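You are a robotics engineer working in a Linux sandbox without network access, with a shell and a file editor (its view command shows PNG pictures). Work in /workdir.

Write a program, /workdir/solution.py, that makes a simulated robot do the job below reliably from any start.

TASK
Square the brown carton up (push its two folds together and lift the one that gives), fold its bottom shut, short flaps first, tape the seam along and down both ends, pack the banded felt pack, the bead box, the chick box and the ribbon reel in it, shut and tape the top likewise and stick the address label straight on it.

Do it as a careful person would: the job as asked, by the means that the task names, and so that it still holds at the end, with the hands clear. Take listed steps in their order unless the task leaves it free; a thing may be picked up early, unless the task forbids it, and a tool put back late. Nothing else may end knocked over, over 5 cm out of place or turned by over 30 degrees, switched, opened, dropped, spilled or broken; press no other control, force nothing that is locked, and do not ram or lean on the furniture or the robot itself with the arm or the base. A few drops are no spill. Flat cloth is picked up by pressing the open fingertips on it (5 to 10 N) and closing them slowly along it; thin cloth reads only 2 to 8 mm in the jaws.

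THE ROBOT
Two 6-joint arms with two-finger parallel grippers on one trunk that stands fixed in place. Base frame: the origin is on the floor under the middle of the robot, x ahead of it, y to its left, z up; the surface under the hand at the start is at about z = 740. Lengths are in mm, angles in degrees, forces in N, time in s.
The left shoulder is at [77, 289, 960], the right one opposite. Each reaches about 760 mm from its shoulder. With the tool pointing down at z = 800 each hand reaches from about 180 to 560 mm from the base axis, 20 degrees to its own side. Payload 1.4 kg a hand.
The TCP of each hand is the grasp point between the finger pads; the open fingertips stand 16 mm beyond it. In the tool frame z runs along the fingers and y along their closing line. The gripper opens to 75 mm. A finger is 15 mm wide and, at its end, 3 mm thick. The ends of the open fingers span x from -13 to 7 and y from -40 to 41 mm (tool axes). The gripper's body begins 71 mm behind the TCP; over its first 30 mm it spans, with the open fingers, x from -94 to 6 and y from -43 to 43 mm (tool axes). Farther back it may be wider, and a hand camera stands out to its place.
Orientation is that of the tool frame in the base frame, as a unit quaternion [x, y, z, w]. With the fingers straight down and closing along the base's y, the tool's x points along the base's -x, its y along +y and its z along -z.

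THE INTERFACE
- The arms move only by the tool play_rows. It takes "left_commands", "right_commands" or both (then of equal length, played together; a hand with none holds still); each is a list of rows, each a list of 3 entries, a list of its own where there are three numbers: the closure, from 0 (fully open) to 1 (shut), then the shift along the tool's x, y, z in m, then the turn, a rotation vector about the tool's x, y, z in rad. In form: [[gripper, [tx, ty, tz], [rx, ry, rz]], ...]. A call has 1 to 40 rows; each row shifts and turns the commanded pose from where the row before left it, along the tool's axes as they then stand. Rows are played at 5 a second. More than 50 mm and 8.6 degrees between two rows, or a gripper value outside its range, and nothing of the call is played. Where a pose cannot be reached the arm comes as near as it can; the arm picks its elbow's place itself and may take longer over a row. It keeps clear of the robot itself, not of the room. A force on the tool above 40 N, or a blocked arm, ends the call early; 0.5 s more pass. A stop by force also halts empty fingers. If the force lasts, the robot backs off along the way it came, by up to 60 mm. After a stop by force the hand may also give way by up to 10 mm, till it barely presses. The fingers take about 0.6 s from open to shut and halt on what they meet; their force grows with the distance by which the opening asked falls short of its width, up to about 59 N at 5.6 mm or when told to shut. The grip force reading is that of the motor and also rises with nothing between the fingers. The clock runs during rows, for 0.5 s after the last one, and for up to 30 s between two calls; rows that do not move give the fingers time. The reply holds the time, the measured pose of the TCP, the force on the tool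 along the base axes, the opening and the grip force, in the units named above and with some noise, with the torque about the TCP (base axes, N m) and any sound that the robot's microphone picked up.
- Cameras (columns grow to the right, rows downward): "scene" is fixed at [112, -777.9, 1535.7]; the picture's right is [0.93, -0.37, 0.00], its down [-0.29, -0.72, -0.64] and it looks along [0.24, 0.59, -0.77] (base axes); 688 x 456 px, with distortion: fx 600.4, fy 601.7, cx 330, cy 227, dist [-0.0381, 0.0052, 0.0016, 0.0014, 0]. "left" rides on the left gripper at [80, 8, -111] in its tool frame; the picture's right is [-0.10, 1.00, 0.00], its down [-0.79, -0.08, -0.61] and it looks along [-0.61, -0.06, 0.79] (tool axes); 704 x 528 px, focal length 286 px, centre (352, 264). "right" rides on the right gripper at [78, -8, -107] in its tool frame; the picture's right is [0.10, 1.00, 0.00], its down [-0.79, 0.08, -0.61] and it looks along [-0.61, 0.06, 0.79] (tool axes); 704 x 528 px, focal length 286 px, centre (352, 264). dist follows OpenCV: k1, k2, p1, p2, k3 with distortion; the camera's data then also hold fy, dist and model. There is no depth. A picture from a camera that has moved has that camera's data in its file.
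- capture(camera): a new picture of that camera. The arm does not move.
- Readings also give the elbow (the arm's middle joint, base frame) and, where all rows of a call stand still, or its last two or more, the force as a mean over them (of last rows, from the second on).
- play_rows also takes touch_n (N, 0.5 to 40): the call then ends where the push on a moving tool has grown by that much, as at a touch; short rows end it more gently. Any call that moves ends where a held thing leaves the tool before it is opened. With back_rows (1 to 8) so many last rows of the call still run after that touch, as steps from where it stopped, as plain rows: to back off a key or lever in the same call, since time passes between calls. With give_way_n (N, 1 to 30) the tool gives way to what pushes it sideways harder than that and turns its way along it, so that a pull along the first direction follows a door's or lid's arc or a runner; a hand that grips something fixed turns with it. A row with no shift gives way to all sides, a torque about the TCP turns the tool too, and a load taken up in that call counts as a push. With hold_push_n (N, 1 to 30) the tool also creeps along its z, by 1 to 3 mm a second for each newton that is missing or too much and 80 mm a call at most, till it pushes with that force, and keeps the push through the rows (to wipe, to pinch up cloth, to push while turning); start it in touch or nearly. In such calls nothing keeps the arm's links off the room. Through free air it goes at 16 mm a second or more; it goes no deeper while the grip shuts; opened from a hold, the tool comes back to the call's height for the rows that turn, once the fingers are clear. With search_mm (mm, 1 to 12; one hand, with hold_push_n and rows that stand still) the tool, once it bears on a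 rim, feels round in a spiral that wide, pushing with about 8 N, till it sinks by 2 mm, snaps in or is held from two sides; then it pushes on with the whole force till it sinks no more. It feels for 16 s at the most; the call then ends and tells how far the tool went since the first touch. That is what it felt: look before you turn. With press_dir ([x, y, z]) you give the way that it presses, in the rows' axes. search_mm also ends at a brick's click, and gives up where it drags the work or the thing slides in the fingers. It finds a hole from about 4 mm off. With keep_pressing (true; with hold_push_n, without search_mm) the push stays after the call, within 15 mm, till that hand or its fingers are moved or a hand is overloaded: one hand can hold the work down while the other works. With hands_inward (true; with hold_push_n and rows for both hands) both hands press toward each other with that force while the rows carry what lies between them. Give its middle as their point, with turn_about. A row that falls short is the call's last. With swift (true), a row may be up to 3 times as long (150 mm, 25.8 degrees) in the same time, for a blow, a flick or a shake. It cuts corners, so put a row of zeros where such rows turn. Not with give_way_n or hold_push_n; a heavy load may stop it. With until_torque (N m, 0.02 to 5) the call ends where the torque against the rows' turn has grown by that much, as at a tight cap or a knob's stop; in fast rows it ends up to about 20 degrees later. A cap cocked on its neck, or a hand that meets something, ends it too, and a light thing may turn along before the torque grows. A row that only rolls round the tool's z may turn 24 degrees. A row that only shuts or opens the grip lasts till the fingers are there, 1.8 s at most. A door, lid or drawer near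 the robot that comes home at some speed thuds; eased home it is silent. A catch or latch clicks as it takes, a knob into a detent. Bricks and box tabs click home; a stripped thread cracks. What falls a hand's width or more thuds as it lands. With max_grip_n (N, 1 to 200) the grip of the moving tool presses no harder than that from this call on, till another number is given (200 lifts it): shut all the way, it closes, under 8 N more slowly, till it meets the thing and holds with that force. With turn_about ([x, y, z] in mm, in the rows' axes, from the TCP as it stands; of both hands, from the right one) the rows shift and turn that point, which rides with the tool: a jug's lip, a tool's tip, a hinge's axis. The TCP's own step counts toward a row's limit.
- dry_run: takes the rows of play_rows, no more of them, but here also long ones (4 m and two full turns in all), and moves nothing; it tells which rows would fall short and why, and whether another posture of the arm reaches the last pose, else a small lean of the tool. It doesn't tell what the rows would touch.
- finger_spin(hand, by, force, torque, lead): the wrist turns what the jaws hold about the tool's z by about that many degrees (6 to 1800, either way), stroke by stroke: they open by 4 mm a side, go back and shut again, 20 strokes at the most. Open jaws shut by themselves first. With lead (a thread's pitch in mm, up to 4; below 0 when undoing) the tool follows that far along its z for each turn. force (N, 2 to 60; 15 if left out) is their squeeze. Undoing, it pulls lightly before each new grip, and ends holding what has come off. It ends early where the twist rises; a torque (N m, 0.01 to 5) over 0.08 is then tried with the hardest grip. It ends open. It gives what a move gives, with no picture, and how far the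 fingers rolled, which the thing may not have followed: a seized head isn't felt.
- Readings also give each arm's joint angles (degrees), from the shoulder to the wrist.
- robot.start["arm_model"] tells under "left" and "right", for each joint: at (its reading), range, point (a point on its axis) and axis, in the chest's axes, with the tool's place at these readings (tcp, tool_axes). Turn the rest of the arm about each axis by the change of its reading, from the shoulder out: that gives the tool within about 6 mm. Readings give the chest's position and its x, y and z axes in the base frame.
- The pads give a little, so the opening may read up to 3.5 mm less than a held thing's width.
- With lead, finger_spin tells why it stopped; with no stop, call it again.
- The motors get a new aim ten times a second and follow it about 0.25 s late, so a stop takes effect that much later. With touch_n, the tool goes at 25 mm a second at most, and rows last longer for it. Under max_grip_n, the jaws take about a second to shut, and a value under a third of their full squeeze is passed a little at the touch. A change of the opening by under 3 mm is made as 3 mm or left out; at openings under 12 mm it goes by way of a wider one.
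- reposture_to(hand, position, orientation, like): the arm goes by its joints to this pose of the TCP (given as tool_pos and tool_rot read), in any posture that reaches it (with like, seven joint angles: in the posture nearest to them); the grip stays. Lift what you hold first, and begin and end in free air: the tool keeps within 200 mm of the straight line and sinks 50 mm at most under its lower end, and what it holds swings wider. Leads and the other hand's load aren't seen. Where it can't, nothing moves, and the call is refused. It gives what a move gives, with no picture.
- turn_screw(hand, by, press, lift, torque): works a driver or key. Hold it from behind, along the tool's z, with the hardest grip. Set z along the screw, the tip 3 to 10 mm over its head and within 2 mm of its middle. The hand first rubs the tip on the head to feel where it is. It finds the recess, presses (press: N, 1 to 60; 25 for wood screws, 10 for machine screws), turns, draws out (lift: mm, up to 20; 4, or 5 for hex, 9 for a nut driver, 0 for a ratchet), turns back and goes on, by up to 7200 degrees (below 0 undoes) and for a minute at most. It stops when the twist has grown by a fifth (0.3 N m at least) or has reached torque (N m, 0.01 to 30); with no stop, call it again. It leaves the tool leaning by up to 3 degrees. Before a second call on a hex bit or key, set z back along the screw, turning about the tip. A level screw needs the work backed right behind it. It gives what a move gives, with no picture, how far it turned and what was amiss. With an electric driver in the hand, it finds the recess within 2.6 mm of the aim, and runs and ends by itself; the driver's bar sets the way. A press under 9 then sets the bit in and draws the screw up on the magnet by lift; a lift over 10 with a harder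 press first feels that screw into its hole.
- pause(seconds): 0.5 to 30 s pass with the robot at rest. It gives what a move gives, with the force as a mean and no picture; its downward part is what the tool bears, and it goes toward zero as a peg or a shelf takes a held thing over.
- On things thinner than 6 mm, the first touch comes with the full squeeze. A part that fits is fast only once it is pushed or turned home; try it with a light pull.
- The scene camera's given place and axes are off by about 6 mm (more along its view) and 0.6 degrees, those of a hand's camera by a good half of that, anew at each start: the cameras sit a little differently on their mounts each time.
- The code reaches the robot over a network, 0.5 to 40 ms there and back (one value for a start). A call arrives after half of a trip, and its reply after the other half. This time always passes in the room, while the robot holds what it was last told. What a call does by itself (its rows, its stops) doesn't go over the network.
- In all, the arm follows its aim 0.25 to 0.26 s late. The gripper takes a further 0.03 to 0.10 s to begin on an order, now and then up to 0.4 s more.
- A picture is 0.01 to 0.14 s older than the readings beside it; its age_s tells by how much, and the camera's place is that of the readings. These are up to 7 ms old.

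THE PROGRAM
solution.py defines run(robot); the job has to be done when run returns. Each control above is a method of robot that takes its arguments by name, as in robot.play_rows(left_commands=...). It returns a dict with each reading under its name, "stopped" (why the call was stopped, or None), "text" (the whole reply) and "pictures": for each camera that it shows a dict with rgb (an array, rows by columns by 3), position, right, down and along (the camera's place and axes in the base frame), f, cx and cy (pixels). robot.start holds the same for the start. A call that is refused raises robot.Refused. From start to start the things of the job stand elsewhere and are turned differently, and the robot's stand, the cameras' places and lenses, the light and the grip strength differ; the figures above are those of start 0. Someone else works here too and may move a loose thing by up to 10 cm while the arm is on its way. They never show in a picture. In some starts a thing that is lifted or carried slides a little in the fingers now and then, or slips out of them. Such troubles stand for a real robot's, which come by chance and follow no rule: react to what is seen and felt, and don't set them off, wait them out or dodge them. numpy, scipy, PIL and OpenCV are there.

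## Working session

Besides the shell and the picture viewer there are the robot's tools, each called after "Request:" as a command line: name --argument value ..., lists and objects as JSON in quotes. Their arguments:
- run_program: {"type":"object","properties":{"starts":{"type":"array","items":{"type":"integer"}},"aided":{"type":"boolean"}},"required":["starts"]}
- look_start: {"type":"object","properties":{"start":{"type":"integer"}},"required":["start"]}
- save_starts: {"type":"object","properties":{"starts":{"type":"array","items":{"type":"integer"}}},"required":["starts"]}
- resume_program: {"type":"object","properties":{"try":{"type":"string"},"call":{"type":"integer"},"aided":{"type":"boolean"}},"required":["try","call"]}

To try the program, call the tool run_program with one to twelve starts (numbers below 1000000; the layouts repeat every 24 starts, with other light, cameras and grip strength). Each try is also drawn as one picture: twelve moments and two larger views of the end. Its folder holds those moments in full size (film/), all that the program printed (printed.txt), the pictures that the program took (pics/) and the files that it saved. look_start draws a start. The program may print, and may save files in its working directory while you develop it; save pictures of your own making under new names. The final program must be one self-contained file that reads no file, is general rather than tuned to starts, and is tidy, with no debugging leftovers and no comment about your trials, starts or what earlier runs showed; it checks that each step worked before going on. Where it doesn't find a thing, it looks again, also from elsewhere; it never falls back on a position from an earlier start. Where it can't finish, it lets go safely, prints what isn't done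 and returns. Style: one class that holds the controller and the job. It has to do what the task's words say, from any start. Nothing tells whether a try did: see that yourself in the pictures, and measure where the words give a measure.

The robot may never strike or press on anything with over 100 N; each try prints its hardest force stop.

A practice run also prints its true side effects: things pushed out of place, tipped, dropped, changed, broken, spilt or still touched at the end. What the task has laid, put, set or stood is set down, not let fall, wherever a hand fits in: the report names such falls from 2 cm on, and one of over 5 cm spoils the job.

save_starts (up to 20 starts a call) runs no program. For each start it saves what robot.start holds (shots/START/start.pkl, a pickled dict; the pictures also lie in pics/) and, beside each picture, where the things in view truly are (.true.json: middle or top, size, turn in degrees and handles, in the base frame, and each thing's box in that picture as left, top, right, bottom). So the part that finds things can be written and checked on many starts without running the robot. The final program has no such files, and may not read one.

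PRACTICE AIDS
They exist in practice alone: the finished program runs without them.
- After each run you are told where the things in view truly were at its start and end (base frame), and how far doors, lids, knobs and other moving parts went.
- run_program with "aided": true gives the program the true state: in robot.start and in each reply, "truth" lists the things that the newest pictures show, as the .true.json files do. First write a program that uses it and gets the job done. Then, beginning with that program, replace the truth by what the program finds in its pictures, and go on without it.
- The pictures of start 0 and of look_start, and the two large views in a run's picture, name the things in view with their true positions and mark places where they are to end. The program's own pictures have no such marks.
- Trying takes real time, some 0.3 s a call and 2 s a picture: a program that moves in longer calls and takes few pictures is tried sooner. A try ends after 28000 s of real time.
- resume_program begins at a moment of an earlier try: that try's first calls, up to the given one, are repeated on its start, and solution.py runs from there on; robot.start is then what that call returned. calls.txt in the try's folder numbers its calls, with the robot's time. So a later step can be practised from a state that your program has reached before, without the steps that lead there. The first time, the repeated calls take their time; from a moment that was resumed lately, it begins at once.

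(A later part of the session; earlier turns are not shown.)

Request:
resume_program --try "035_start1" --call 12 --aided true

```text
start 1: the program ran to its end; ended at 41 s after 12 calls; force stops 0; side effects: post gun is still touched; picture: runs/036_start1/film.png
truly, at the start (base frame, mm): brown carton middle [433.0, -105.0, 742.0], turned -90.0 degrees; banded felt pack middle [288.0, 242.0, 753.0], turned 80.0 degrees; brown carton inside top [391.0, -105.0, 818.0], turned -90.0 degrees; bead box middle [372.0, 131.0, 754.0], turned 160.0 degrees; chick box middle [629.0, 25.0, 757.0], turned 136.0 degrees; ribbon reel middle [415.0, 279.0, 752.0], turned 103.0 degrees; address label middle [588.0, 155.0, 815.0], turned -90.0 degrees; brown carton left bottom flap middle [351.0, -70.0, 748.0], turned to 0.0 degrees (shut 90.0, open 0.0); brown carton front bottom flap middle [347.0, -105.0, 742.0], turned to 0.0 degrees (shut 90.0, open 0.0); brown carton left wall middle [433.0, -70.0, 748.0], turned to 2.0 degrees (shut 90.0, open 0.0); brown carton back bottom flap middle [347.0, -255.0, 751.0], turned to 0.0 degrees (shut 90.0, open 0.0); brown carton back wall middle [433.0, -255.0, 751.0], turned to 178.0 degrees (shut 90.0, open 0.0); brown carton right bottom flap middle [351.0, -290.0, 744.0], turned to -0.0 degrees (shut 90.0, open 0.0); brown carton left top flap middle [515.0, -70.0, 748.0], turned to 0.0 degrees (shut 90.0, open 0.0); brown carton front top flap middle [519.0, -105.0, 742.0], turned to 0.0 degrees (shut 90.0, open 0.0); brown carton right wall middle [433.0, -290.0, 744.0], turned to 2.0 degrees (shut 90.0, open 0.0)
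truly, at the end (base frame, mm): brown carton middle [433.0, -105.0, 746.0], turned -90.0 degrees; banded felt pack middle [288.0, 242.0, 753.0], turned 80.0 degrees; brown carton inside top [391.0, -108.0, 822.0], turned -90.0 degrees; bead box middle [372.0, 131.0, 754.0], turned 160.0 degrees; chick box middle [629.0, 25.0, 757.0], turned 136.0 degrees; ribbon reel middle [415.0, 279.0, 752.0], turned 103.0 degrees; address label middle [588.0, 155.0, 815.0], turned -90.0 degrees; red tape gun middle [473.0, -255.0, 913.0], turned -100.0 degrees; brown carton back top flap middle [519.0, -255.0, 749.0], turned to 0.3 degrees (shut 90.0, open 0.0); brown carton back wall middle [433.0, -255.0, 749.0], turned to 178.0 degrees (shut 90.0, open 0.0); brown carton right top flap middle [515.0, -290.0, 742.0], turned to 0.1 degrees (shut 90.0, open 0.0); brown carton right wall middle [433.0, -290.0, 742.0], turned to 2.0 degrees (shut 90.0, open 0.0); brown carton back bottom flap middle [347.0, -255.0, 749.0], turned to 0.0 degrees (shut 90.0, open 0.0); brown carton front top flap middle [519.0, -105.0, 745.0], turned to 0.0 degrees (shut 90.0, open 0.0); brown carton right bottom flap middle [351.0, -290.0, 742.0], turned to -0.0 degrees (shut 90.0, open 0.0); brown carton left top flap middle [515.0, -70.0, 753.0], turned to 0.0 degrees (shut 90.0, open 0.0)
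truly, parts that move: brown carton left bottom flap turns from 90 (shut) to 0 (open) degrees: 0 at the start, 0 to 0 on the way, 0 at the end; brown carton front bottom flap turns from 90 (shut) to 0 (open) degrees: 0 at the start, 0 to 0 on the way, 0 at the end; brown carton left wall turns from 90 (shut) to 0 (open) degrees: 2 at the start, 2 to 2 on the way, 2 at the end; brown carton back bottom flap turns from 90 (shut) to 0 (open) degrees: 0 at the start, 0 to 0 on the way, 0 at the end; brown carton back wall turns from 90 (shut) to 0 (open) degrees: 178 at the start, 178 to 178 on the way, 178 at the end; brown carton right bottom flap turns from 90 (shut) to 0 (open) degrees: -0 at the start, -0 to -0 on the way, -0 at the end; brown carton left top flap turns from 90 (shut) to 0 (open) degrees: 0 at the start, 0 to 0 on the way, 0 at the end; brown carton front top flap turns from 90 (shut) to 0 (open) degrees: 0 at the start, 0 to 0 on the way, 0 at the end
```

```bash
cd /workdir && d=$(./last.sh) && echo $d && cat $d/log.txt && python3 tile.py a 2 1 $d/g0.png $d/g1.png $d/g2.png $d/g3.png
```

```text
/workdir/runs/036_start1
 13  28.6 above roller [461 -326 805] u [-0.04 -0.11 -0.99] F [-0.4 -0.4 4.7] w21.8 slip [-1 -5 1] [-1 -4 2] rw:2
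  !! 14  {'taken': ''}
 15  30.4 near roller [460 -326 769] u [-0.04 -0.11 -0.99] F [2.3 -0.1 1.2] w21.8 slip [-1 -6 2] [-1 -6 1] rw:2
sag [20.0 -4.4 15.1]
 16  35.0 press roller [475 -327 759] u [-0.06 -0.11 -0.99] F [1.1 0.0 -7.6] w21.8 slip [-3 -4 1] [-3 -5 1] rw:2
  !! 17  {'taken': ''}
 18  35.9 draw 10 roller [475 -327 759] u [-0.05 -0.13 -0.99] F [0.7 0.3 -7.1] w21.8 slip [-3 -3 1] [-3 -5 1] rw:2
[433.0, -105.0, 746.0] [0.5, -0.9, 5.6]
 19  36.8 draw 20 roller [475 -324 759] u [-0.05 -0.14 -0.99] F [-0.0 0.8 -6.1] w21.8 slip [-3 -4 2] [-3 -4 1] rw:2
[433.0, -105.0, 746.0] [0.2, -1.1, 6.6]
 20  38.0 draw 40 roller [472 -306 760] u [-0.05 -0.16 -0.99] F [-0.1 0.8 -6.2] w21.8 slip [-3 -3 0] [-3 -4 1] rw:2
[433.0, -105.0, 746.0] [0.6, -1.5, 5.9]
 21  39.5 draw 80 roller [467 -272 761] u [-0.04 -0.16 -0.99] F [-0.3 0.7 -6.0] w21.8 slip [-4 -3 1] [-3 -4 1] rw:2
[433.0, -105.0, 746.0] [1.5, -1.5, 6.4]
 22  41.1 draw 120 roller [462 -235 762] u [-0.03 -0.18 -0.98] F [-0.5 0.9 -6.4] w21.8 slip [-3 -3 1] [-3 -4 1] rw:2
[433.0, -105.0, 746.0] [2.9, -1.4, 5.7]
  !! 23  {'taken': ''}
  !! 24  {'taken': ''}
{'brown carton left top flap', 'brown carton back wall', 'brown carton left wall', 'brown carton left bottom flap', 'red tape gun', 'brown carton right wall', 'brown carton right top flap', 'brown carton back bottom flap', 'address label', 'banded felt pack', 'brown carton inside', 'bead box', 'brown carton right bottom flap', 'chick box', 'brown carton back top flap', 'brown carton front bottom flap', 'ribbon reel', 'brown carton front top flap', 'envelope box', 'brown carton'}
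taken
```

View /workdir/v/a.png

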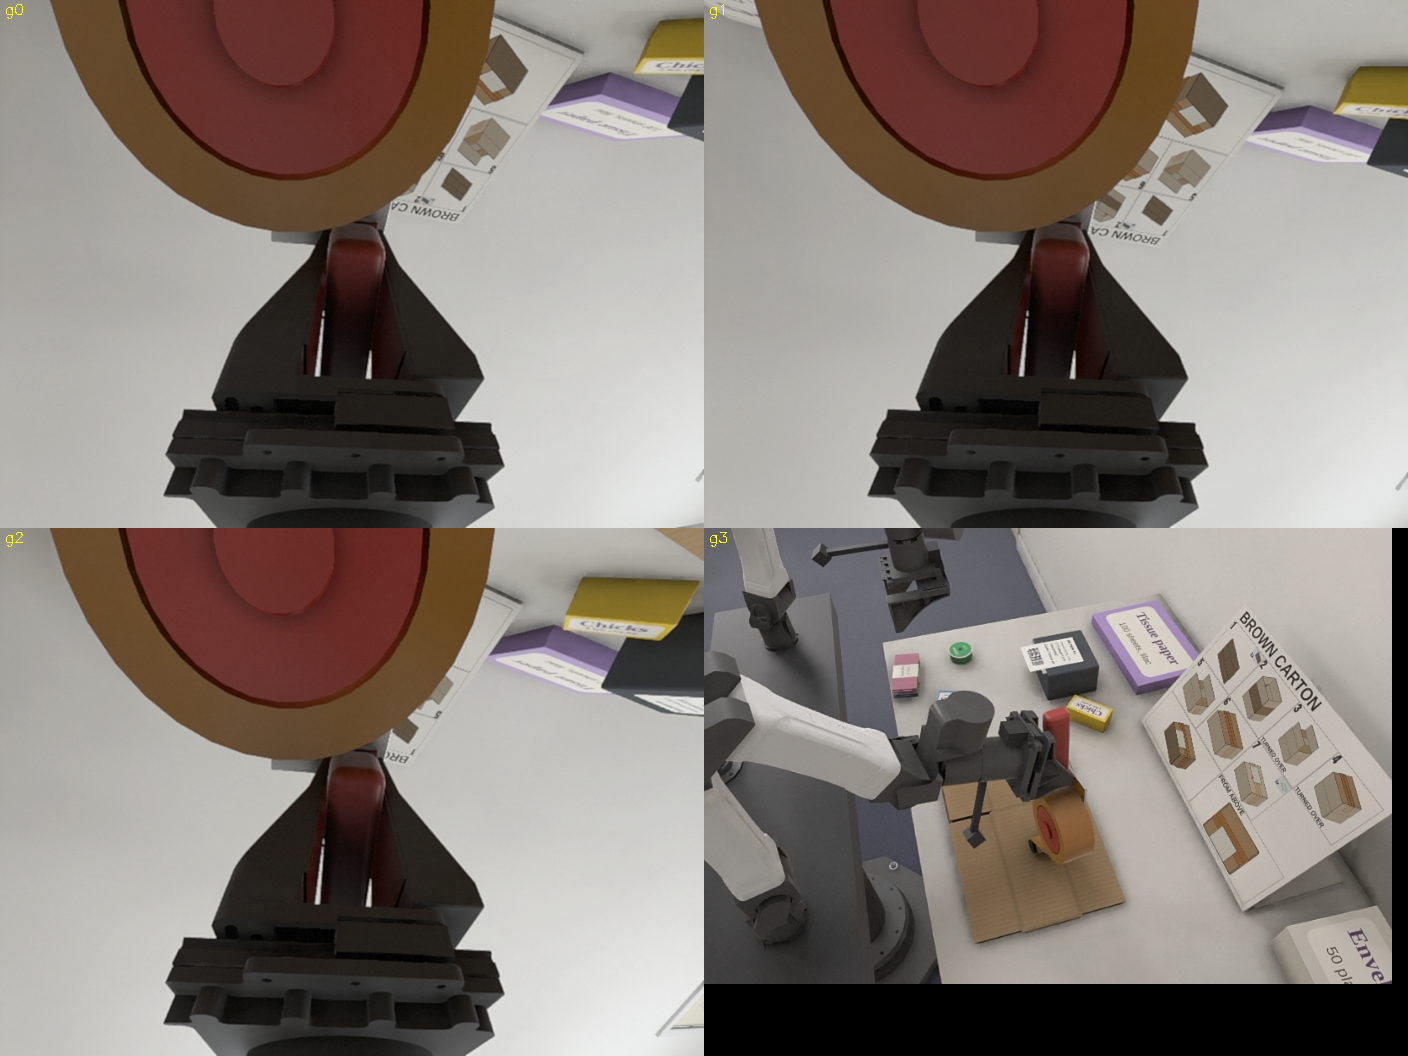

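```bash
cd /workdir && sed -i "s/'t','text','truth'/'t','taken','text','truth'/" dev.py && cat >> x.py <<'EOF'
def look(g,hand,target,dist=260,name=None,tilts=(0,20,40,55),azs=range(0,360,20),dirs=None):
    "aim the free part of the hand camera's view at the target"
    cam=A(80,0,-111); view=unit(A(-.12,0,1))
    tilt,az,roll=combinations(tilts,azs,range(0,360,20))
    z=-times(cos(tilt),Z)+times(sin(tilt),heading(az)); R=frame(z,heading(roll)); P=target-dist*apply(R,view)
    o=g.options(hand,P,R,cam,g.opening[hand],[g.surroundings()],dislike=0 if dirs is None else 30*(1-apply(R,view)@unit(dirs)),touching=False,keep=300)
    b=g.best(hand,o,'look',g.angles(OTHER[hand])); g.travel({hand:b['q'][0]}); return g.snap(hand,name)
EOF
cat > solution.py <<'EOF'
import sys; sys.path.insert(0,'/workdir')
from x import *
@guarded
def run(robot):
    g=Dev(robot,CAL1,at=(36,22))
    D=heading(100); G=gunG(D,-8); P0=A(480,-330,752+12); o=g.mem['gun'][0]; W=3.2*Z; e=A(20,-4.4,15)
    for d in(160,200):
        g.play({'right':[gun_q(g,P0+e+d*D,G,W*.6-10*Z)]},mm=8); gun_rep(g,'draw %d'%d); print(g.T['brown carton']['centre'],g.reading['right_force'])
    g.snap('scene','g0')
    look(g,'left',A(470,-200,760),380,'g1',dirs=A(-.2,-1,-.6),tilts=(40,55,70))
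    for h in(20,50):
        g.play({'right':[gun_q(g,P0+e+d*D+h*Z,G,W*.6)]},mm=8); gun_rep(g,'lift %d'%h); print(g.T['brown carton']['centre'],g.reading['right_force'])
    g.snap('left','g2'); g.snap('scene','g3'); print(set(g.T))
EOF
./fk.sh 8
```

```text
[433.0, -105.0, 746.0] [2.9, -1.4, 5.7]
 24  44.1 draw 200 roller [393 -171 719] u [-0.19 -0.24 -0.95] F [-0.0 -0.0 0.0] w0.0 slip [-38 87 -16] [-37 89 -2] rw:2
[433.0, -105.0, 746.0] [2.9, -1.4, 5.7]
 28  51.9 lift 20 roller [480 -131 816] u [0.08 -0.11 -0.99] F [0.0 0.0 -0.0] w0.0 slip [59 83 23] [61 77 11] rw:2
[433.0, -105.0, 746.0] [2.9, -1.4, 5.7]
 29  53.2 lift 50 roller [480 -131 847] u [0.08 -0.11 -0.99] F [0.0 0.0 -0.0] w0.0 slip [89 79 24] [92 73 12] rw:2
[433.0, -105.0, 746.0] [2.9, -1.4, 5.7]
{'banded felt pack', 'brown carton right wall', 'bead box', 'red tape gun', 'brown carton front top flap', 'brown carton front bottom flap', 'brown carton', 'chick box', 'brown carton back bottom flap', 'brown carton right bottom flap', 'brown carton back wall', 'brown carton back top flap', 'envelope box', 'brown carton left top flap', 'brown carton right top flap', 'brown carton inside', 'brown carton left wall', 'ribbon reel', 'brown carton left bottom flap', 'address label'}
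```

Request:
resume_program --try "036_start1" --call 22 --aided true

```text
start 1: the program ran to its end; ended at 53 s after 9 calls; force stops 0; side effects: post gun is still touched; picture: runs/037_start1/film.png
truly, at the start (base frame, mm): brown carton middle [433.0, -105.0, 742.0], turned -90.0 degrees; banded felt pack middle [288.0, 242.0, 753.0], turned 80.0 degrees; brown carton inside top [391.0, -105.0, 818.0], turned -90.0 degrees; bead box middle [372.0, 131.0, 754.0], turned 160.0 degrees; chick box middle [629.0, 25.0, 757.0], turned 136.0 degrees; ribbon reel middle [415.0, 279.0, 752.0], turned 103.0 degrees; address label middle [588.0, 155.0, 815.0], turned -90.0 degrees; brown carton left bottom flap middle [351.0, -70.0, 748.0], turned to 0.0 degrees (shut 90.0, open 0.0); brown carton front bottom flap middle [347.0, -105.0, 742.0], turned to 0.0 degrees (shut 90.0, open 0.0); brown carton left wall middle [433.0, -70.0, 748.0], turned to 2.0 degrees (shut 90.0, open 0.0); brown carton back bottom flap middle [347.0, -255.0, 751.0], turned to 0.0 degrees (shut 90.0, open 0.0); brown carton back wall middle [433.0, -255.0, 751.0], turned to 178.0 degrees (shut 90.0, open 0.0); brown carton right bottom flap middle [351.0, -290.0, 744.0], turned to -0.0 degrees (shut 90.0, open 0.0); brown carton left top flap middle [515.0, -70.0, 748.0], turned to 0.0 degrees (shut 90.0, open 0.0); brown carton front top flap middle [519.0, -105.0, 742.0], turned to 0.0 degrees (shut 90.0, open 0.0); brown carton right wall middle [433.0, -290.0, 744.0], turned to 2.0 degrees (shut 90.0, open 0.0)
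truly, at the end (base frame, mm): brown carton middle [433.0, -105.0, 742.0], turned -90.0 degrees; brown carton inside top [391.0, -105.0, 818.0], turned -90.0 degrees; bead box middle [372.0, 131.0, 754.0], turned 160.0 degrees; chick box middle [629.0, 25.0, 757.0], turned 136.0 degrees; ribbon reel middle [415.0, 279.0, 752.0], turned 103.0 degrees; address label middle [588.0, 155.0, 815.0], turned -90.0 degrees; red tape gun middle [461.0, -164.0, 958.0], turned -103.0 degrees; brown carton left wall middle [433.0, -70.0, 748.0], turned to 2.0 degrees (shut 90.0, open 0.0); brown carton left bottom flap middle [351.0, -70.0, 748.0], turned to 0.0 degrees (shut 90.0, open 0.0); brown carton left top flap middle [515.0, -70.0, 748.0], turned to 0.0 degrees (shut 90.0, open 0.0); brown carton front bottom flap middle [347.0, -105.0, 742.0], turned to -0.0 degrees (shut 90.0, open 0.0); brown carton front top flap middle [519.0, -105.0, 742.0], turned to 0.1 degrees (shut 90.0, open 0.0); brown carton back wall middle [433.0, -255.0, 751.0], turned to 178.0 degrees (shut 90.0, open 0.0); brown carton back top flap middle [519.0, -255.0, 751.0], turned to 0.3 degrees (shut 90.0, open 0.0); brown carton right wall middle [433.0, -290.0, 744.0], turned to 2.0 degrees (shut 90.0, open 0.0); brown carton back bottom flap middle [347.0, -255.0, 751.0], turned to 0.0 degrees (shut 90.0, open 0.0)
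truly, parts that move: brown carton left bottom flap turns from 90 (shut) to 0 (open) degrees: 0 at the start, 0 to 0 on the way, 0 at the end; brown carton front bottom flap turns from 90 (shut) to 0 (open) degrees: 0 at the start, 0 to 0 on the way, -0 at the end; brown carton left wall turns from 90 (shut) to 0 (open) degrees: 2 at the start, 2 to 2 on the way, 2 at the end; brown carton back bottom flap turns from 90 (shut) to 0 (open) degrees: 0 at the start, 0 to 0 on the way, 0 at the end; brown carton back wall turns from 90 (shut) to 0 (open) degrees: 178 at the start, 178 to 178 on the way, 178 at the end; brown carton right bottom flap turns from 90 (shut) to 0 (open) degrees: -0 at the start, -0 to -0 on the way, -0 at the end; brown carton left top flap turns from 90 (shut) to 0 (open) degrees: 0 at the start, 0 to 0 on the way, 0 at the end; brown carton front top flap turns from 90 (shut) to 0 (open) degrees: 0 at the start, 0 to 0.1 on the way, 0.1 at the end
```

```bash
cd /workdir && d=$(./last.sh) && echo $d && cat $d/log.txt && python3 tile.py a 2 1 $d/g0.png $d/g1.png $d/g2.png $d/g3.png
```

```text
/workdir/runs/037_start1
 23  42.6 draw 160 roller [455 -193 763] u [-0.03 -0.17 -0.98] F [0.2 0.6 -7.3] w21.8 slip [-3 -4 1] [-3 -4 1] rw:2
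[433.0, -105.0, 742.0] [0.9, -1.1, 5.9]
 24  44.1 draw 200 roller [452 -155 763] u [-0.03 -0.18 -0.98] F [-1.0 0.5 -5.8] w21.8 slip [-3 -4 1] [-3 -4 2] rw:2
[433.0, -105.0, 742.0] [0.4, -1.2, 6.0]
 28  52.0 lift 20 roller [448 -141 779] u [-0.04 -0.15 -0.99] F [-1.0 -0.6 5.9] w21.8 slip [-1 -3 2] [-0 -4 1] rw:2
[433.0, -105.0, 742.0] [-1.8, -1.6, -5.3]
 29  53.3 lift 50 roller [450 -141 811] u [-0.03 -0.15 -0.99] F [-0.8 -0.6 5.4] w21.8 slip [-1 -5 2] [-0 -6 1] rw:2
[433.0, -105.0, 742.0] [-0.6, 0.0, -4.9]
{'brown carton back wall', 'brown carton right bottom flap', 'brown carton right top flap', 'brown carton', 'red tape gun', 'brown carton left wall', 'brown carton inside', 'bead box', 'ribbon reel', 'brown carton right wall', 'brown carton front bottom flap', 'brown carton left bottom flap', 'brown carton front top flap', 'address label', 'envelope box', 'chick box', 'brown carton left top flap', 'banded felt pack', 'brown carton back bottom flap', 'brown carton back top flap'}
```

View /workdir/v/a.png

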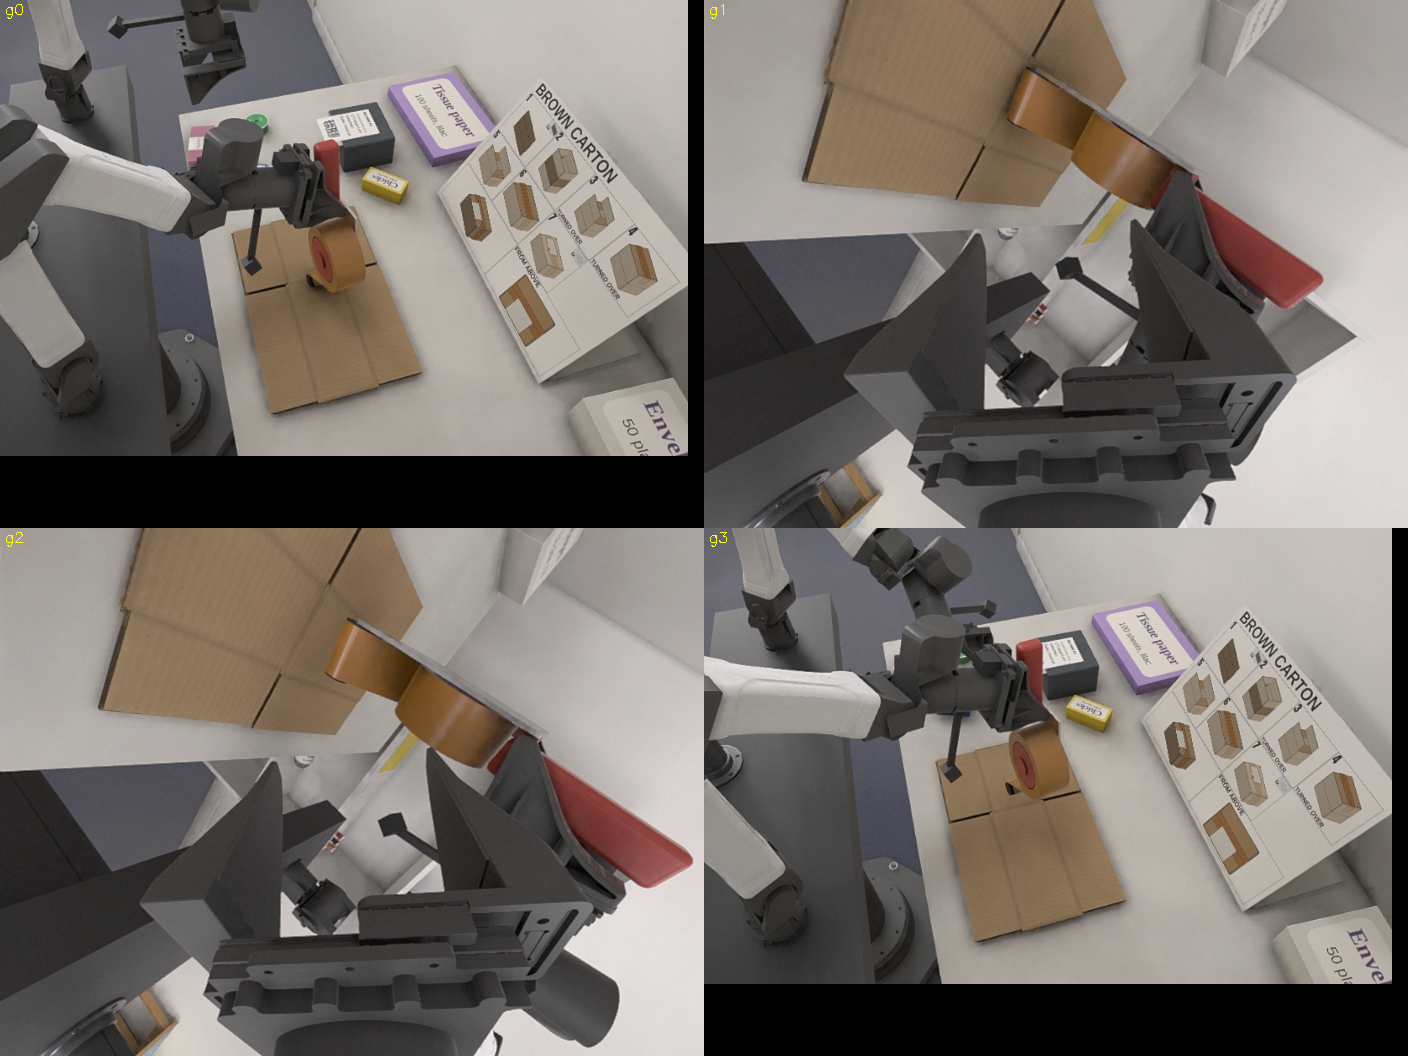

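```bash
cd /workdir && cat >> x.py <<'EOF'
def gun_to(g,P,G,F=(0,0,0),n=2,mm=8,deg=3):
    "free-air move of the roller with correction of place and turn"
    o,H=g.mem['gun']; want=gun_q(g,P,G)
    for i in range(n):
        g.play({'right':[want+g.mem.setdefault('sag',np.zeros(6))]},mm=mm,deg=deg); g.mem['sag']=g.mem['sag']+(want-g.angles('right'))*(1 if i==0 else .7)
def gun_aim(g,P,G,F): return gun_q(g,P,G,F)+g.mem['sag']
EOF
cat > solution.py <<'EOF'
import sys; sys.path.insert(0,'/workdir')
from x import *
@guarded
def run(robot):
    g=Dev(robot,CAL1,at=(36,22)); g.mem['sag']=np.zeros(6)
    D=heading(100); 
    g.play({'right':[gun_q(g,A(470,-235,830),gunG(D,-8))]})
    for k,(tau,N,x) in enumerate([(-60,10,480),(-30,20,470),(-80,10,480)]):
        G=gunG(D,tau); P0=A(x,-330,764)
        gun_to(g,P0+40*Z,G,mm=20,deg=6); gun_rep(g,'above %d'%tau)
        g.play({'right':[gun_aim(g,P0,G,0*Z),gun_aim(g,P0,G,-N*Z)]},mm=6); gun_rep(g,'press')
        for d in(30,120):
            g.play({'right':[gun_aim(g,P0+d*D,G,-N*Z)]},mm=8); gun_rep(g,'draw %d'%d); print(g.T['brown carton']['centre'],g.reading['right_force'])
        g.play({'right':[gun_aim(g,P0+d*D+25*Z,G,0*Z)]},mm=8); gun_rep(g,'lift'); g.snap('scene','g%d'%k)
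    print(set(g.T))
EOF
./fk.sh 30 | grep -i -E "error|!!|Trace"
```

```text
  !! gun IK [-6] [37 60 133 -94 132 -79]
  !! gun IK [-6] [37 60 133 -94 132 -79]
  !! 40  {'right hand out of reach': (0, '[477 -161 838]', '[37 51 137 -88 132 -79]')}
  !! gun IK [-2] [42 60 130 -90 136 -79]
```

Request:
resume_program --try "036_start1" --call 22 --aided true

```text
start 1: the program ran to its end; ended at 91 s after 22 calls; force stops 0; side effects: post gun is still touched; picture: runs/038_start1/film.png
truly, at the start (base frame, mm): brown carton middle [433.0, -105.0, 742.0], turned -90.0 degrees; banded felt pack middle [288.0, 242.0, 753.0], turned 80.0 degrees; brown carton inside top [391.0, -105.0, 818.0], turned -90.0 degrees; bead box middle [372.0, 131.0, 754.0], turned 160.0 degrees; chick box middle [629.0, 25.0, 757.0], turned 136.0 degrees; ribbon reel middle [415.0, 279.0, 752.0], turned 103.0 degrees; address label middle [588.0, 155.0, 815.0], turned -90.0 degrees; brown carton left bottom flap middle [351.0, -70.0, 748.0], turned to 0.0 degrees (shut 90.0, open 0.0); brown carton front bottom flap middle [347.0, -105.0, 742.0], turned to 0.0 degrees (shut 90.0, open 0.0); brown carton left wall middle [433.0, -70.0, 748.0], turned to 2.0 degrees (shut 90.0, open 0.0); brown carton back bottom flap middle [347.0, -255.0, 751.0], turned to 0.0 degrees (shut 90.0, open 0.0); brown carton back wall middle [433.0, -255.0, 751.0], turned to 178.0 degrees (shut 90.0, open 0.0); brown carton right bottom flap middle [351.0, -290.0, 744.0], turned to -0.0 degrees (shut 90.0, open 0.0); brown carton left top flap middle [515.0, -70.0, 748.0], turned to 0.0 degrees (shut 90.0, open 0.0); brown carton front top flap middle [519.0, -105.0, 742.0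], turned to 0.0 degrees (shut 90.0, open 0.0); brown carton right wall middle [433.0, -290.0, 744.0], turned to 2.0 degrees (shut 90.0, open 0.0)
truly, at the end (base frame, mm): brown carton middle [433.0, -105.0, 742.0], turned -90.0 degrees; banded felt pack middle [288.0, 242.0, 753.0], turned 80.0 degrees; brown carton inside top [391.0, -105.0, 818.0], turned -90.0 degrees; bead box middle [372.0, 131.0, 754.0], turned 160.0 degrees; chick box middle [629.0, 25.0, 757.0], turned 136.0 degrees; ribbon reel middle [415.0, 279.0, 752.0], turned 103.0 degrees; address label middle [588.0, 155.0, 815.0], turned -90.0 degrees; red tape gun middle [458.0, -132.0, 869.0], turned -81.0 degrees; brown carton left wall middle [433.0, -70.0, 748.0], turned to 2.0 degrees (shut 90.0, open 0.0); brown carton left top flap middle [515.0, -70.0, 748.0], turned to 0.0 degrees (shut 90.0, open 0.0); brown carton front top flap middle [519.0, -105.0, 742.0], turned to 0.1 degrees (shut 90.0, open 0.0); brown carton left bottom flap middle [351.0, -70.0, 748.0], turned to 0.0 degrees (shut 90.0, open 0.0); brown carton front bottom flap middle [347.0, -105.0, 742.0], turned to -0.0 degrees (shut 90.0, open 0.0); brown carton back wall middle [433.0, -255.0, 751.0], turned to 178.0 degrees (shut 90.0, open 0.0); brown carton back top flap middle [519.0, -255.0, 751.0], turned to 0.3 degrees (shut 90.0, open 0.0); brown carton back bottom flap middle [347.0, -255.0, 751.0], turned to 0.0 degrees (shut 90.0, open 0.0)
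truly, parts that move: brown carton left bottom flap turns from 90 (shut) to 0 (open) degrees: 0 at the start, 0 to 0 on the way, 0 at the end; brown carton front bottom flap turns from 90 (shut) to 0 (open) degrees: 0 at the start, 0 to 0 on the way, -0 at the end; brown carton left wall turns from 90 (shut) to 0 (open) degrees: 2 at the start, 2 to 2 on the way, 2 at the end; brown carton back bottom flap turns from 90 (shut) to 0 (open) degrees: 0 at the start, 0 to 0 on the way, 0 at the end; brown carton back wall turns from 90 (shut) to 0 (open) degrees: 178 at the start, 178 to 178 on the way, 178 at the end; brown carton right bottom flap turns from 90 (shut) to 0 (open) degrees: -0 at the start, -0 to -0 on the way, -0 at the end; brown carton left top flap turns from 90 (shut) to 0 (open) degrees: 0 at the start, 0 to 0 on the way, 0 at the end; brown carton front top flap turns from 90 (shut) to 0 (open) degrees: 0 at the start, 0 to 0.1 on the way, 0.1 at the end
```

```bash
cd /workdir && d=$(./last.sh) && echo $d && cat $d/log.txt && python3 tile.py a 3 1.6 $d/g0.png:150,130,500,456 $d/g1.png:150,130,500,456 $d/g2.png:150,130,500,456
```

```text
/workdir/runs/038_start1
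 25  47.6 above -60 roller [475 -333 798] u [0.14 -0.86 -0.49] F [-2.0 2.6 5.5] w21.8 slip [-1 -4 1] [-1 -5 1] rw:2
 26  51.3 press roller [478 -328 760] u [0.15 -0.85 -0.51] F [-1.2 1.6 -4.7] w21.8 slip [-2 -2 1] [-1 -4 1] rw:2
 27  52.8 draw 30 roller [468 -307 760] u [0.13 -0.86 -0.50] F [-1.5 2.8 -4.1] w21.8 slip [-2 -1 2] [-0 -4 2] rw:2
[433.0, -105.0, 746.0] [-1.3, -0.1, 5.0]
 28  55.7 draw 120 roller [457 -214 762] u [0.14 -0.85 -0.51] F [-1.0 2.5 -4.5] w21.8 slip [-0 -1 1] [1 -4 0] 
[433.0, -105.0, 742.0] [-0.7, -1.6, 5.5]
 29  57.8 lift roller [462 -207 789] u [0.16 -0.84 -0.52] F [-1.5 1.6 4.6] w21.8 slip [-2 -3 1] [-1 -6 1] 
 32  61.5 above -30 roller [466 -331 802] u [0.08 -0.49 -0.87] F [-0.0 0.2 4.0] w21.8 slip [-1 -5 1] [-1 -6 1] rw:2
  !! 33 stopped in row 38 (right hand): the arm was blocked; the commanded pose is now the measured one {'stops so far': 1}
 33  70.1 press roller [464 -338 760] u [0.07 -0.50 -0.86] F [0.0 0.0 0.0] w21.8 slip [-4 -5 1] [-3 -6 1] rw:2
  !! 34 stopped in row 18 (right hand): the arm was blocked; the commanded pose is now the measured one {'stops so far': 2}
 34  74.7 draw 30 roller [454 -326 760] u [0.04 -0.55 -0.83] F [0.0 0.0 0.0] w21.8 slip [-3 -4 1] [-3 -6 1] rw:2
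[433.0, -105.0, 746.0] [-0.7, 0.3, 1.7]
  !! 35  {'stops so far': 2}
 35  78.6 draw 120 roller [432 -241 758] u [0.03 -0.56 -0.82] F [1.5 0.8 -16.6] w22.6 slip [-6 -1 0] [-5 -5 0] 
[433.0, -105.0, 746.0] [0.3, -2.6, 13.6]
  !! 36  {'stops so far': 2}
 36  83.4 lift roller [445 -202 784] u [0.08 -0.46 -0.88] F [3.7 -1.4 2.9] w21.8 slip [-2 -4 2] [-2 -6 1] 
  !! 38  {'stops so far': 2}
  !! 39  {'right hand out of reach, approached as far as the arm can': 'row 1 (row 1: joint 4 at its end (1 is at the shoulder); short by 5.0 mm and 4.0 degrees)', 'stops so far': 2}
 39  86.5 above -80 roller [477 -324 796] u [0.16 -0.96 -0.22] F [0.0 0.0 0.0] w21.8 slip [-2 -2 1] [-1 -5 0] rw:2
  !! gun IK [-6] [37 60 133 -94 132 -79]
  !! gun IK [-6] [37 60 133 -94 132 -79]
  !! 40  {'right hand out of reach, approached as far as the arm can': 'row 1 (row 1: joint 4 at its end (1 is at the shoulder); short by 4.0 mm and 3.0 degrees)', 'stops so far': 2}
 40  87.2 press roller [479 -323 797] u [0.16 -0.96 -0.23] F [0.0 0.0 0.0] w21.8 slip [-2 -2 1] [-1 -4 1] rw:2
  !! gun IK [-2] [42 60 130 -90 136 -79]
  !! 41  {'right hand out of reach, approached as far as the arm can': 'row 2 (row 2: joint 4 at its end (1 is at the shoulder); short by 9.0 mm and 2.0 degrees)', 'stops so far': 2}
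 41  88.1 draw 30 roller [481 -318 790] u [0.16 -0.96 -0.23] F [0.0 0.0 0.0] w21.8 slip [-2 -2 1] [-1 -5 0] rw:2
[433.0, -105.0, 742.0] [0.9, -1.2, -3.6]
  !! 42  {'right hand out of reach, approached as far as the arm can': 'row 5 (row 5: joint 4 at its end (1 is at the shoulder); short by 8.0 mm and 1.0 degrees)', 'stops so far': 2}
 42  89.6 draw 120 roller [486 -285 781] u [0.17 -0.96 -0.24] F [0.0 0.0 0.0] w21.8 slip [-2 -3 1] [-0 -5 1] rw:2
[433.0, -105.0, 742.0] [-0.9, 1.2, -3.4]
  !! 43  {'right hand out of reach, approached as far as the arm can': 'row 5 (row 5: joint 4 at its end (1 is at the shoulder); short by 7.0 mm and 1.0 degrees)', 'stops so far': 2}
 43  91.2 lift roller [484 -260 795] u [0.17 -0.96 -0.20] F [0.0 0.0 0.0] w21.8 slip [-2 -3 1] [-0 -5 0] 
{'brown carton inside', 'brown carton', 'bead box', 'chick box', 'ribbon reel', 'brown carton back bottom flap', 'banded felt pack', 'brown carton back top flap', 'brown carton right top flap', 'brown carton left wall', 'brown carton back wall', 'brown carton left top flap', 'address label', 'brown carton right wall', 'brown carton front top flap', 'brown carton front bottom flap', 'brown carton right bottom flap', 'envelope box', 'red tape gun', 'brown carton left bottom flap'}
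```

View /workdir/v/a.png

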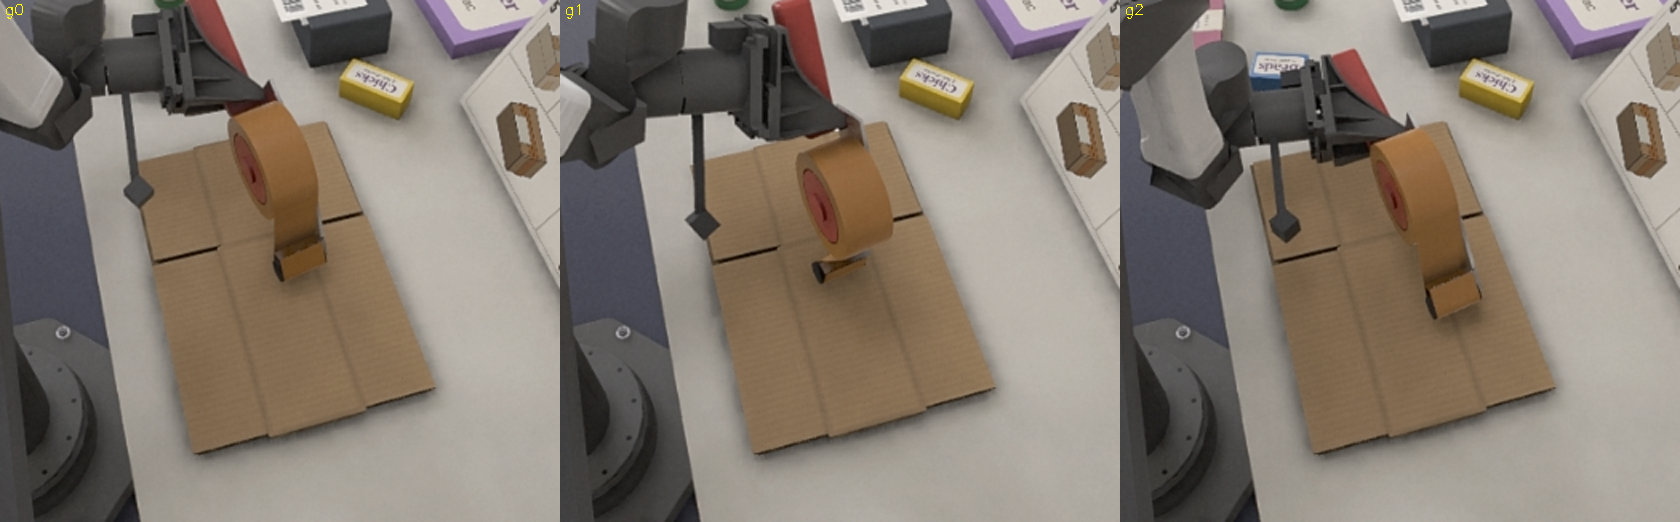

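```bash
cd /workdir
cat >> x.py <<'EOF'
def upright(c,B):
    "box frame with z up"
    B=B*(A(1,1,1) if B[2,2]>0 else A(1,-1,-1)); return c,frame(Z,B[:,0]*-np.sign(B[1,0]))   # x toward the right hand
SIDES={'right':(0,1),'left':(0,-1),'far':(1,1),'near':(1,-1)}
def hinge(box,name):
    c,B=box; k,s=SIDES[name]; out=s*B[:,k]
    return c+out*((HALF_LENGTH,HALF_WIDTH)[k]+CARD/2)+Z*(SHORT_CREASE,HALF_HEIGHT)[k],out,(HALF_WIDTH,HALF_LENGTH)[k]
def flap_point(box,name,deg,r,along=0,off=CARD/2):
    h,out,_=hinge(box,name); d=times(cos(deg),Z)-times(sin(deg),out); nrm=times(cos(deg),out)+times(sin(deg),Z)
    return h+np.asarray(r,float)[...,None]*d+off*nrm+times(along,np.cross(Z,out))
def carton_blocks(box,angles):
    bl=[]
    for name in SIDES:
        h,out,half=hinge(box,name); foot=A(*h[:2],TABLE)
        bl.append(((h+foot)/2,frame(Z,out),A(CARD/2,half,(h[2]-TABLE)/2)))
        a=angles.get(name,0)
        if a is not None: bl.append((flap_point(box,name,a,FLAP/2,off=0),frame(cos(a)*Z-sin(a)*out,cos(a)*out+sin(a)*Z),A(CARD/2,half,FLAP/2)))
    return bl
TIP=A(0,0,14)
def short_options(g,hand,box,degs,rs,others):
    h,out,_=hinge(box,hand); side=np.cross(Z,out)
    t0,t1,lean,roll,along=combinations((25,35,45,60),(15,25,35),(-30,-15,0,15,30),range(0,360,30),(-40,-20,0,20,40))
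    share=np.clip(degs/130,0,1); tilt=t0+(t1-t0)*share
    z=-Z-times(np.tan(np.radians(tilt)),out)+times(np.tan(np.radians(lean)),side); R=frame(z,heading(roll))
    P=flap_point(box,hand,degs,rs,along,off=4)
    scenes=[g.surroundings()+carton_blocks(box,{**others,'left':d,'right':d}) for d in degs]
    return g.options(hand,P,R,TIP,0,scenes,dislike=np.abs(along)/20),np.hstack([t0,t1,lean,roll,along])
EOF
cat > solution.py <<'EOF'
import sys; sys.path.insert(0,'/workdir')
from x import *
@guarded
def run(robot):
    g=Dev(robot,CAL1,at=(33,48) if robot else 1); g.true_things()
    box=upright(*g.show('s0')) if robot else (A(427,-105,864),frame(Z,A(.06,-1,0)))
    degs=A(-15,0,20,45,70,90,110,130); rs=A(60,60,60,58,55,55,55,55)
    o={h:short_options(g,h,box,degs,rs,{}) for h in SIDE}
    for h in SIDE:
        for b in o[h][0][:3]: print(h,o[h][1][b['index']],'score %.1f gap %.1f margin %.1f'%(b['score'],b['gap'],b['margin']))
    b=g.best_pair(o['left'][0],o['right'][0],'fold')
    g.travel({h:b[h]['q'][0] for h in SIDE},{h:0 for h in SIDE},g.surroundings()+carton_blocks(box,{}))
    for ks in([1,2,3],[4,5],[4,3,2],[3,4,5,6],[5,4,3],[4,5,6,7],[6,5,4,3,2]):
        g.play({h:b[h]['q'][ks] for h in SIDE},mm=8); print(degs[ks[-1]],[f0(g.pose(h,None,TIP)[0]-g.pose(h,b[h]['q'][ks[-1]],TIP)[0]) for h in SIDE]); g.show()
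    g.show('s1')
EOF
./fk.sh 30 | grep -E -i "error|!!|Trace|score"
```

```text
left [60. 25.  0. 90.  0.] score 22.5 gap 10.8 margin 33.4
left [60. 35.  0. 90.  0.] score 22.5 gap 10.8 margin 35.6
left [45. 25.  0. 90.  0.] score 22.3 gap 10.7 margin 32.3
right [ 60.  25.  30. 240.  40.] score 20.3 gap 11.1 margin 19.8
right [ 60.  15.  30. 240.  40.] score 20.3 gap 11.1 margin 19.8
right [ 25.  15.  15. 240.   0.] score 19.7 gap 9.0 margin 19.1
```

Request:
resume_program --try "033_start1" --call 48 --aided true

```text
start 1: the program ran to its end; ended at 112 s after 10 calls; force stops 0; side effects: none; picture: runs/039_start1/film.png
truly, at the start (base frame, mm): brown carton middle [433.0, -105.0, 742.0], turned -90.0 degrees; banded felt pack middle [288.0, 242.0, 753.0], turned 80.0 degrees; brown carton inside top [391.0, -105.0, 818.0], turned -90.0 degrees; bead box middle [372.0, 131.0, 754.0], turned 160.0 degrees; chick box middle [629.0, 25.0, 757.0], turned 136.0 degrees; ribbon reel middle [415.0, 279.0, 752.0], turned 103.0 degrees; address label middle [588.0, 155.0, 815.0], turned -90.0 degrees; brown carton left bottom flap middle [351.0, -70.0, 748.0], turned to 0.0 degrees (shut 90.0, open 0.0); brown carton front bottom flap middle [347.0, -105.0, 742.0], turned to 0.0 degrees (shut 90.0, open 0.0); brown carton left wall middle [433.0, -70.0, 748.0], turned to 2.0 degrees (shut 90.0, open 0.0); brown carton back bottom flap middle [347.0, -255.0, 751.0], turned to 0.0 degrees (shut 90.0, open 0.0); brown carton back wall middle [433.0, -255.0, 751.0], turned to 178.0 degrees (shut 90.0, open 0.0); brown carton right bottom flap middle [351.0, -290.0, 744.0], turned to -0.0 degrees (shut 90.0, open 0.0); brown carton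 left top flap middle [515.0, -70.0, 748.0], turned to 0.0 degrees (shut 90.0, open 0.0); brown carton front top flap middle [519.0, -105.0, 742.0], turned to 0.0 degrees (shut 90.0, open 0.0); brown carton right wall middle [433.0, -290.0, 744.0], turned to 2.0 degrees (shut 90.0, open 0.0)
truly, at the end (base frame, mm): brown carton middle [478.0, -136.0, 864.0], turned -10.0 degrees; banded felt pack middle [288.0, 242.0, 753.0], turned 80.0 degrees; chick box middle [629.0, 25.0, 757.0], turned 136.0 degrees; ribbon reel middle [415.0, 279.0, 752.0], turned 103.0 degrees; address label middle [588.0, 155.0, 815.0], turned -90.0 degrees; brown carton left bottom flap middle [423.0, -62.0, 946.0], turned to 5.7 degrees (shut 90.0, open 0.0); brown carton front bottom flap middle [477.0, -137.0, 950.0], turned to -1.8 degrees (shut 90.0, open 0.0); brown carton left wall middle [420.0, -59.0, 864.0], turned to 56.2 degrees (shut 90.0, open 0.0); brown carton back bottom flap middle [583.0, -24.0, 950.0], turned to -0.9 degrees (shut 90.0, open 0.0); brown carton back wall middle [582.0, -24.0, 864.0], turned to 123.8 degrees (shut 90.0, open 0.0); brown carton right bottom flap middle [639.0, -101.0, 946.0], turned to 0.6 degrees (shut 90.0, open 0.0); brown carton front top flap middle [478.0, -136.0, 778.0], turned to -0.7 degrees (shut 90.0, open 0.0); brown carton left top flap middle [420.0, -59.0, 782.0], turned to -0.0 degrees (shut 90.0, open 0.0); brown carton right wall middle [640.0, -101.0, 864.0], turned to 56.2 degrees (shut 90.0, open 0.0); brown carton back top flap middle [582.0, -25.0, 778.0], turned to 0.6 degrees (shut 90.0, open 0.0); brown carton right top flap middle [640.0, -101.0, 782.0], turned to -0.0 degrees (shut 90.0, open 0.0)
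truly, parts that move: brown carton left bottom flap turns from 90 (shut) to 0 (open) degrees: 0 at the start, 0 to 20.1 on the way, 5.7 at the end; brown carton front bottom flap turns from 90 (shut) to 0 (open) degrees: 0 at the start, -15.1 to 0.4 on the way, -1.8 at the end; brown carton left wall turns from 90 (shut) to 0 (open) degrees: 2 at the start, 2 to 84.9 on the way, 56.2 at the end; brown carton back bottom flap turns from 90 (shut) to 0 (open) degrees: 0 at the start, -1.5 to 0 on the way, -0.9 at the end; brown carton back wall turns from 90 (shut) to 0 (open) degrees: 178 at the start, 95.1 to 178 on the way, 123.8 at the end; brown carton right bottom flap turns from 90 (shut) to 0 (open) degrees: -0 at the start, -1 to 1 on the way, 0.6 at the end; brown carton left top flap turns from 90 (shut) to 0 (open) degrees: 0 at the start, 0 to 0 on the way, -0 at the end; brown carton front top flap turns from 90 (shut) to 0 (open) degrees: 0 at the start, -1.6 to 0 on the way, -0.7 at the end
```

```bash
cd /workdir && d=$(./last.sh) && echo $d && cat $d/log.txt && python3 tile.py a 2 1.6 $d/s0.png:100,60,500,400 $d/s1.png:100,60,500,400
```

```text
/workdir/runs/039_start1
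no state
 49  91.6 BOX [427 -105 864] x [0.06 -1.00 -0.00] z [0.00 0.00 -1.00] rw:85
left [60. 35.  0. 90.  0.] score 22.5 gap 10.8 margin 35.7
left [60. 25.  0. 90.  0.] score 22.5 gap 10.8 margin 33.4
left [45. 35.  0. 90.  0.] score 22.3 gap 10.7 margin 39.2
right [ 60.  25.  30. 240.  40.] score 20.3 gap 11.1 margin 19.6
right [ 60.  15.  30. 240.  40.] score 20.3 gap 11.1 margin 19.6
right [ 45.  25.  30. 240.  20.] score 19.7 gap 9.4 margin 35.3
45.0 ['[2 5 21]', '[7 -17 -4]']
 51  96.5 BOX [490 -98 864] x [0.61 -0.80 0.00] z [0.00 0.00 -1.00] bbf:-1 fbf:-6 lbf:15 rw:57
90.0 ['[4 4 57]', '[35 -32 30]']
 52  98.2 BOX [504 -105 864] x [0.66 -0.75 0.00] z [0.01 0.00 -1.00] bbf:-1 fbf:-15 lbf:20 rbf:-1 rw:38
20.0 ['[2 2 1]', '[-2 -5 -2]']
 53 100.7 BOX [445 -93 872] x [0.84 -0.54 -0.05] z [-0.01 0.08 -1.00] bbf:-2 fbf:-2 lbf:5 rbf:1 rw:61
110.0 ['[12 -6 31]', '[5 -3 10]']
 54 103.6 BOX [465 -100 864] x [0.94 -0.34 0.00] z [0.00 -0.00 -1.00] bbf:-1 fbf:-1 ftf:-1 lbf:2 rw:25
45.0 ['[2 0 4]', '[-1 -4 -3]']
 55 105.7 BOX [495 -114 867] x [1.00 -0.06 -0.00] z [-0.00 -0.06 -1.00] bbf:-1 lbf:4 rw:54
130.0 ['[5 -1 21]', '[12 -2 22]']
 56 108.4 BOX [527 -78 864] x [0.99 -0.11 -0.00] z [-0.00 0.00 -1.00] bbf:-1 fbf:-2 ftf:-2 lbf:6 rw:45
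20.0 ['[2 1 3]', '[-2 -3 -3]']
 57 111.8 BOX [530 -80 864] x [0.98 -0.18 -0.00] z [-0.00 0.00 -1.00] bbf:-1 fbf:-2 ftf:-1 lbf:6 rw:56
 58 111.8 BOX [530 -80 864] x [0.98 -0.18 -0.00] z [-0.00 0.00 -1.00] bbf:-1 fbf:-2 ftf:-1 lbf:6 rw:56
```

View /workdir/v/a.png

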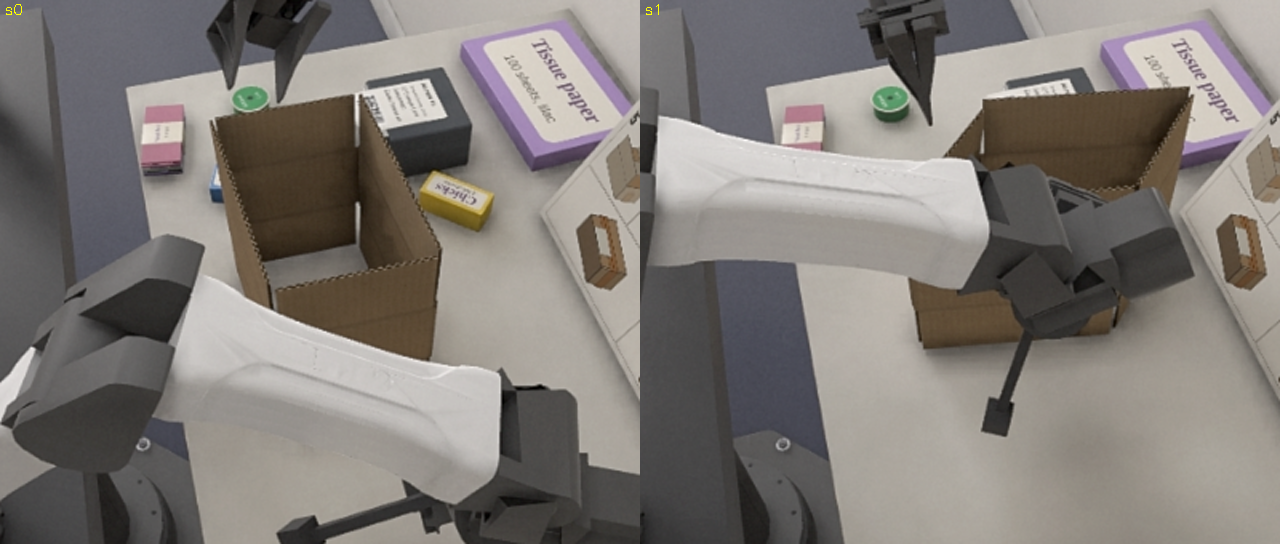

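```bash
cd /workdir && python3 - <<'EOF'
s=open('x.py').read()
s=s.replace("combinations((25,35,45,60),(15,25,35),(-30,-15,0,15,30),range(0,360,30),(-40,-20,0,20,40))","combinations((25,35,45,60),(15,25,35),(-30,-20,-10,0,10,20,30),range(0,360,15),(0,))").replace("dislike=np.abs(along)/20","dislike=np.abs(lean)/20")
open('x.py','w').write(s)
EOF
cat > solution.py <<'EOF'
import sys; sys.path.insert(0,'/workdir')
from x import *
@guarded
def run(robot):
    g=Dev(robot,CAL1,at=(39,49) if robot else 1); g.true_things()
    box=upright(*g.show()) if robot else (A(427,-105,864),frame(Z,A(.06,-1,0)))
    print(box,[(n,t['pivot']) for n,t in g.T.items() if 'bottom' in n])
    degs=A(-25,-8,0,10,20,30,45,70,90,110,130); rs=A(60,60,60,60,60,60,58,55,55,55,55)
    o={h:short_options(g,h,box,degs,rs,{}) for h in SIDE}
    for h in SIDE:
        for b in o[h][0][:2]: print(h,o[h][1][b['index']],'score %.1f gap %.1f margin %.1f'%(b['score'],b['gap'],b['margin']))
    b=g.best_pair(o['left'][0],o['right'][0],'fold')
    g.travel({h:b[h]['q'][0] for h in SIDE},{h:0 for h in SIDE},g.surroundings()+carton_blocks(box,{}))
    for k in range(0,9):
        g.play({h:b[h]['q'][[k]] for h in SIDE},mm=8); print(degs[k],[f0(g.pose(h,None,TIP)[0]-g.pose(h,b[h]['q'][k],TIP)[0])+f1(g.push(h,TIP)) for h in SIDE],end=''); c,B=g.show()
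        if k in(1,4): g.snap('scene','s%d'%k); g.snap('left','l%d'%k); g.snap('right','r%d'%k)
        if robot and (np.linalg.norm(c-box[0])>25 or abs(B[0,0]-.06)>.2): break
    g.show('s9')
EOF
./fk.sh 30 | grep -E -i "error|!!|Trace|score"
```

```text
left [60. 25.  0. 90.  0.] score 22.3 gap 10.7 margin 33.4
left [60. 35.  0. 90.  0.] score 22.3 gap 10.7 margin 34.9
right [ 35.  35.  10. 270.   0.] score 18.7 gap 9.1 margin 12.3
right [ 35.  15.  10. 270.   0.] score 18.7 gap 9.1 margin 12.3
```

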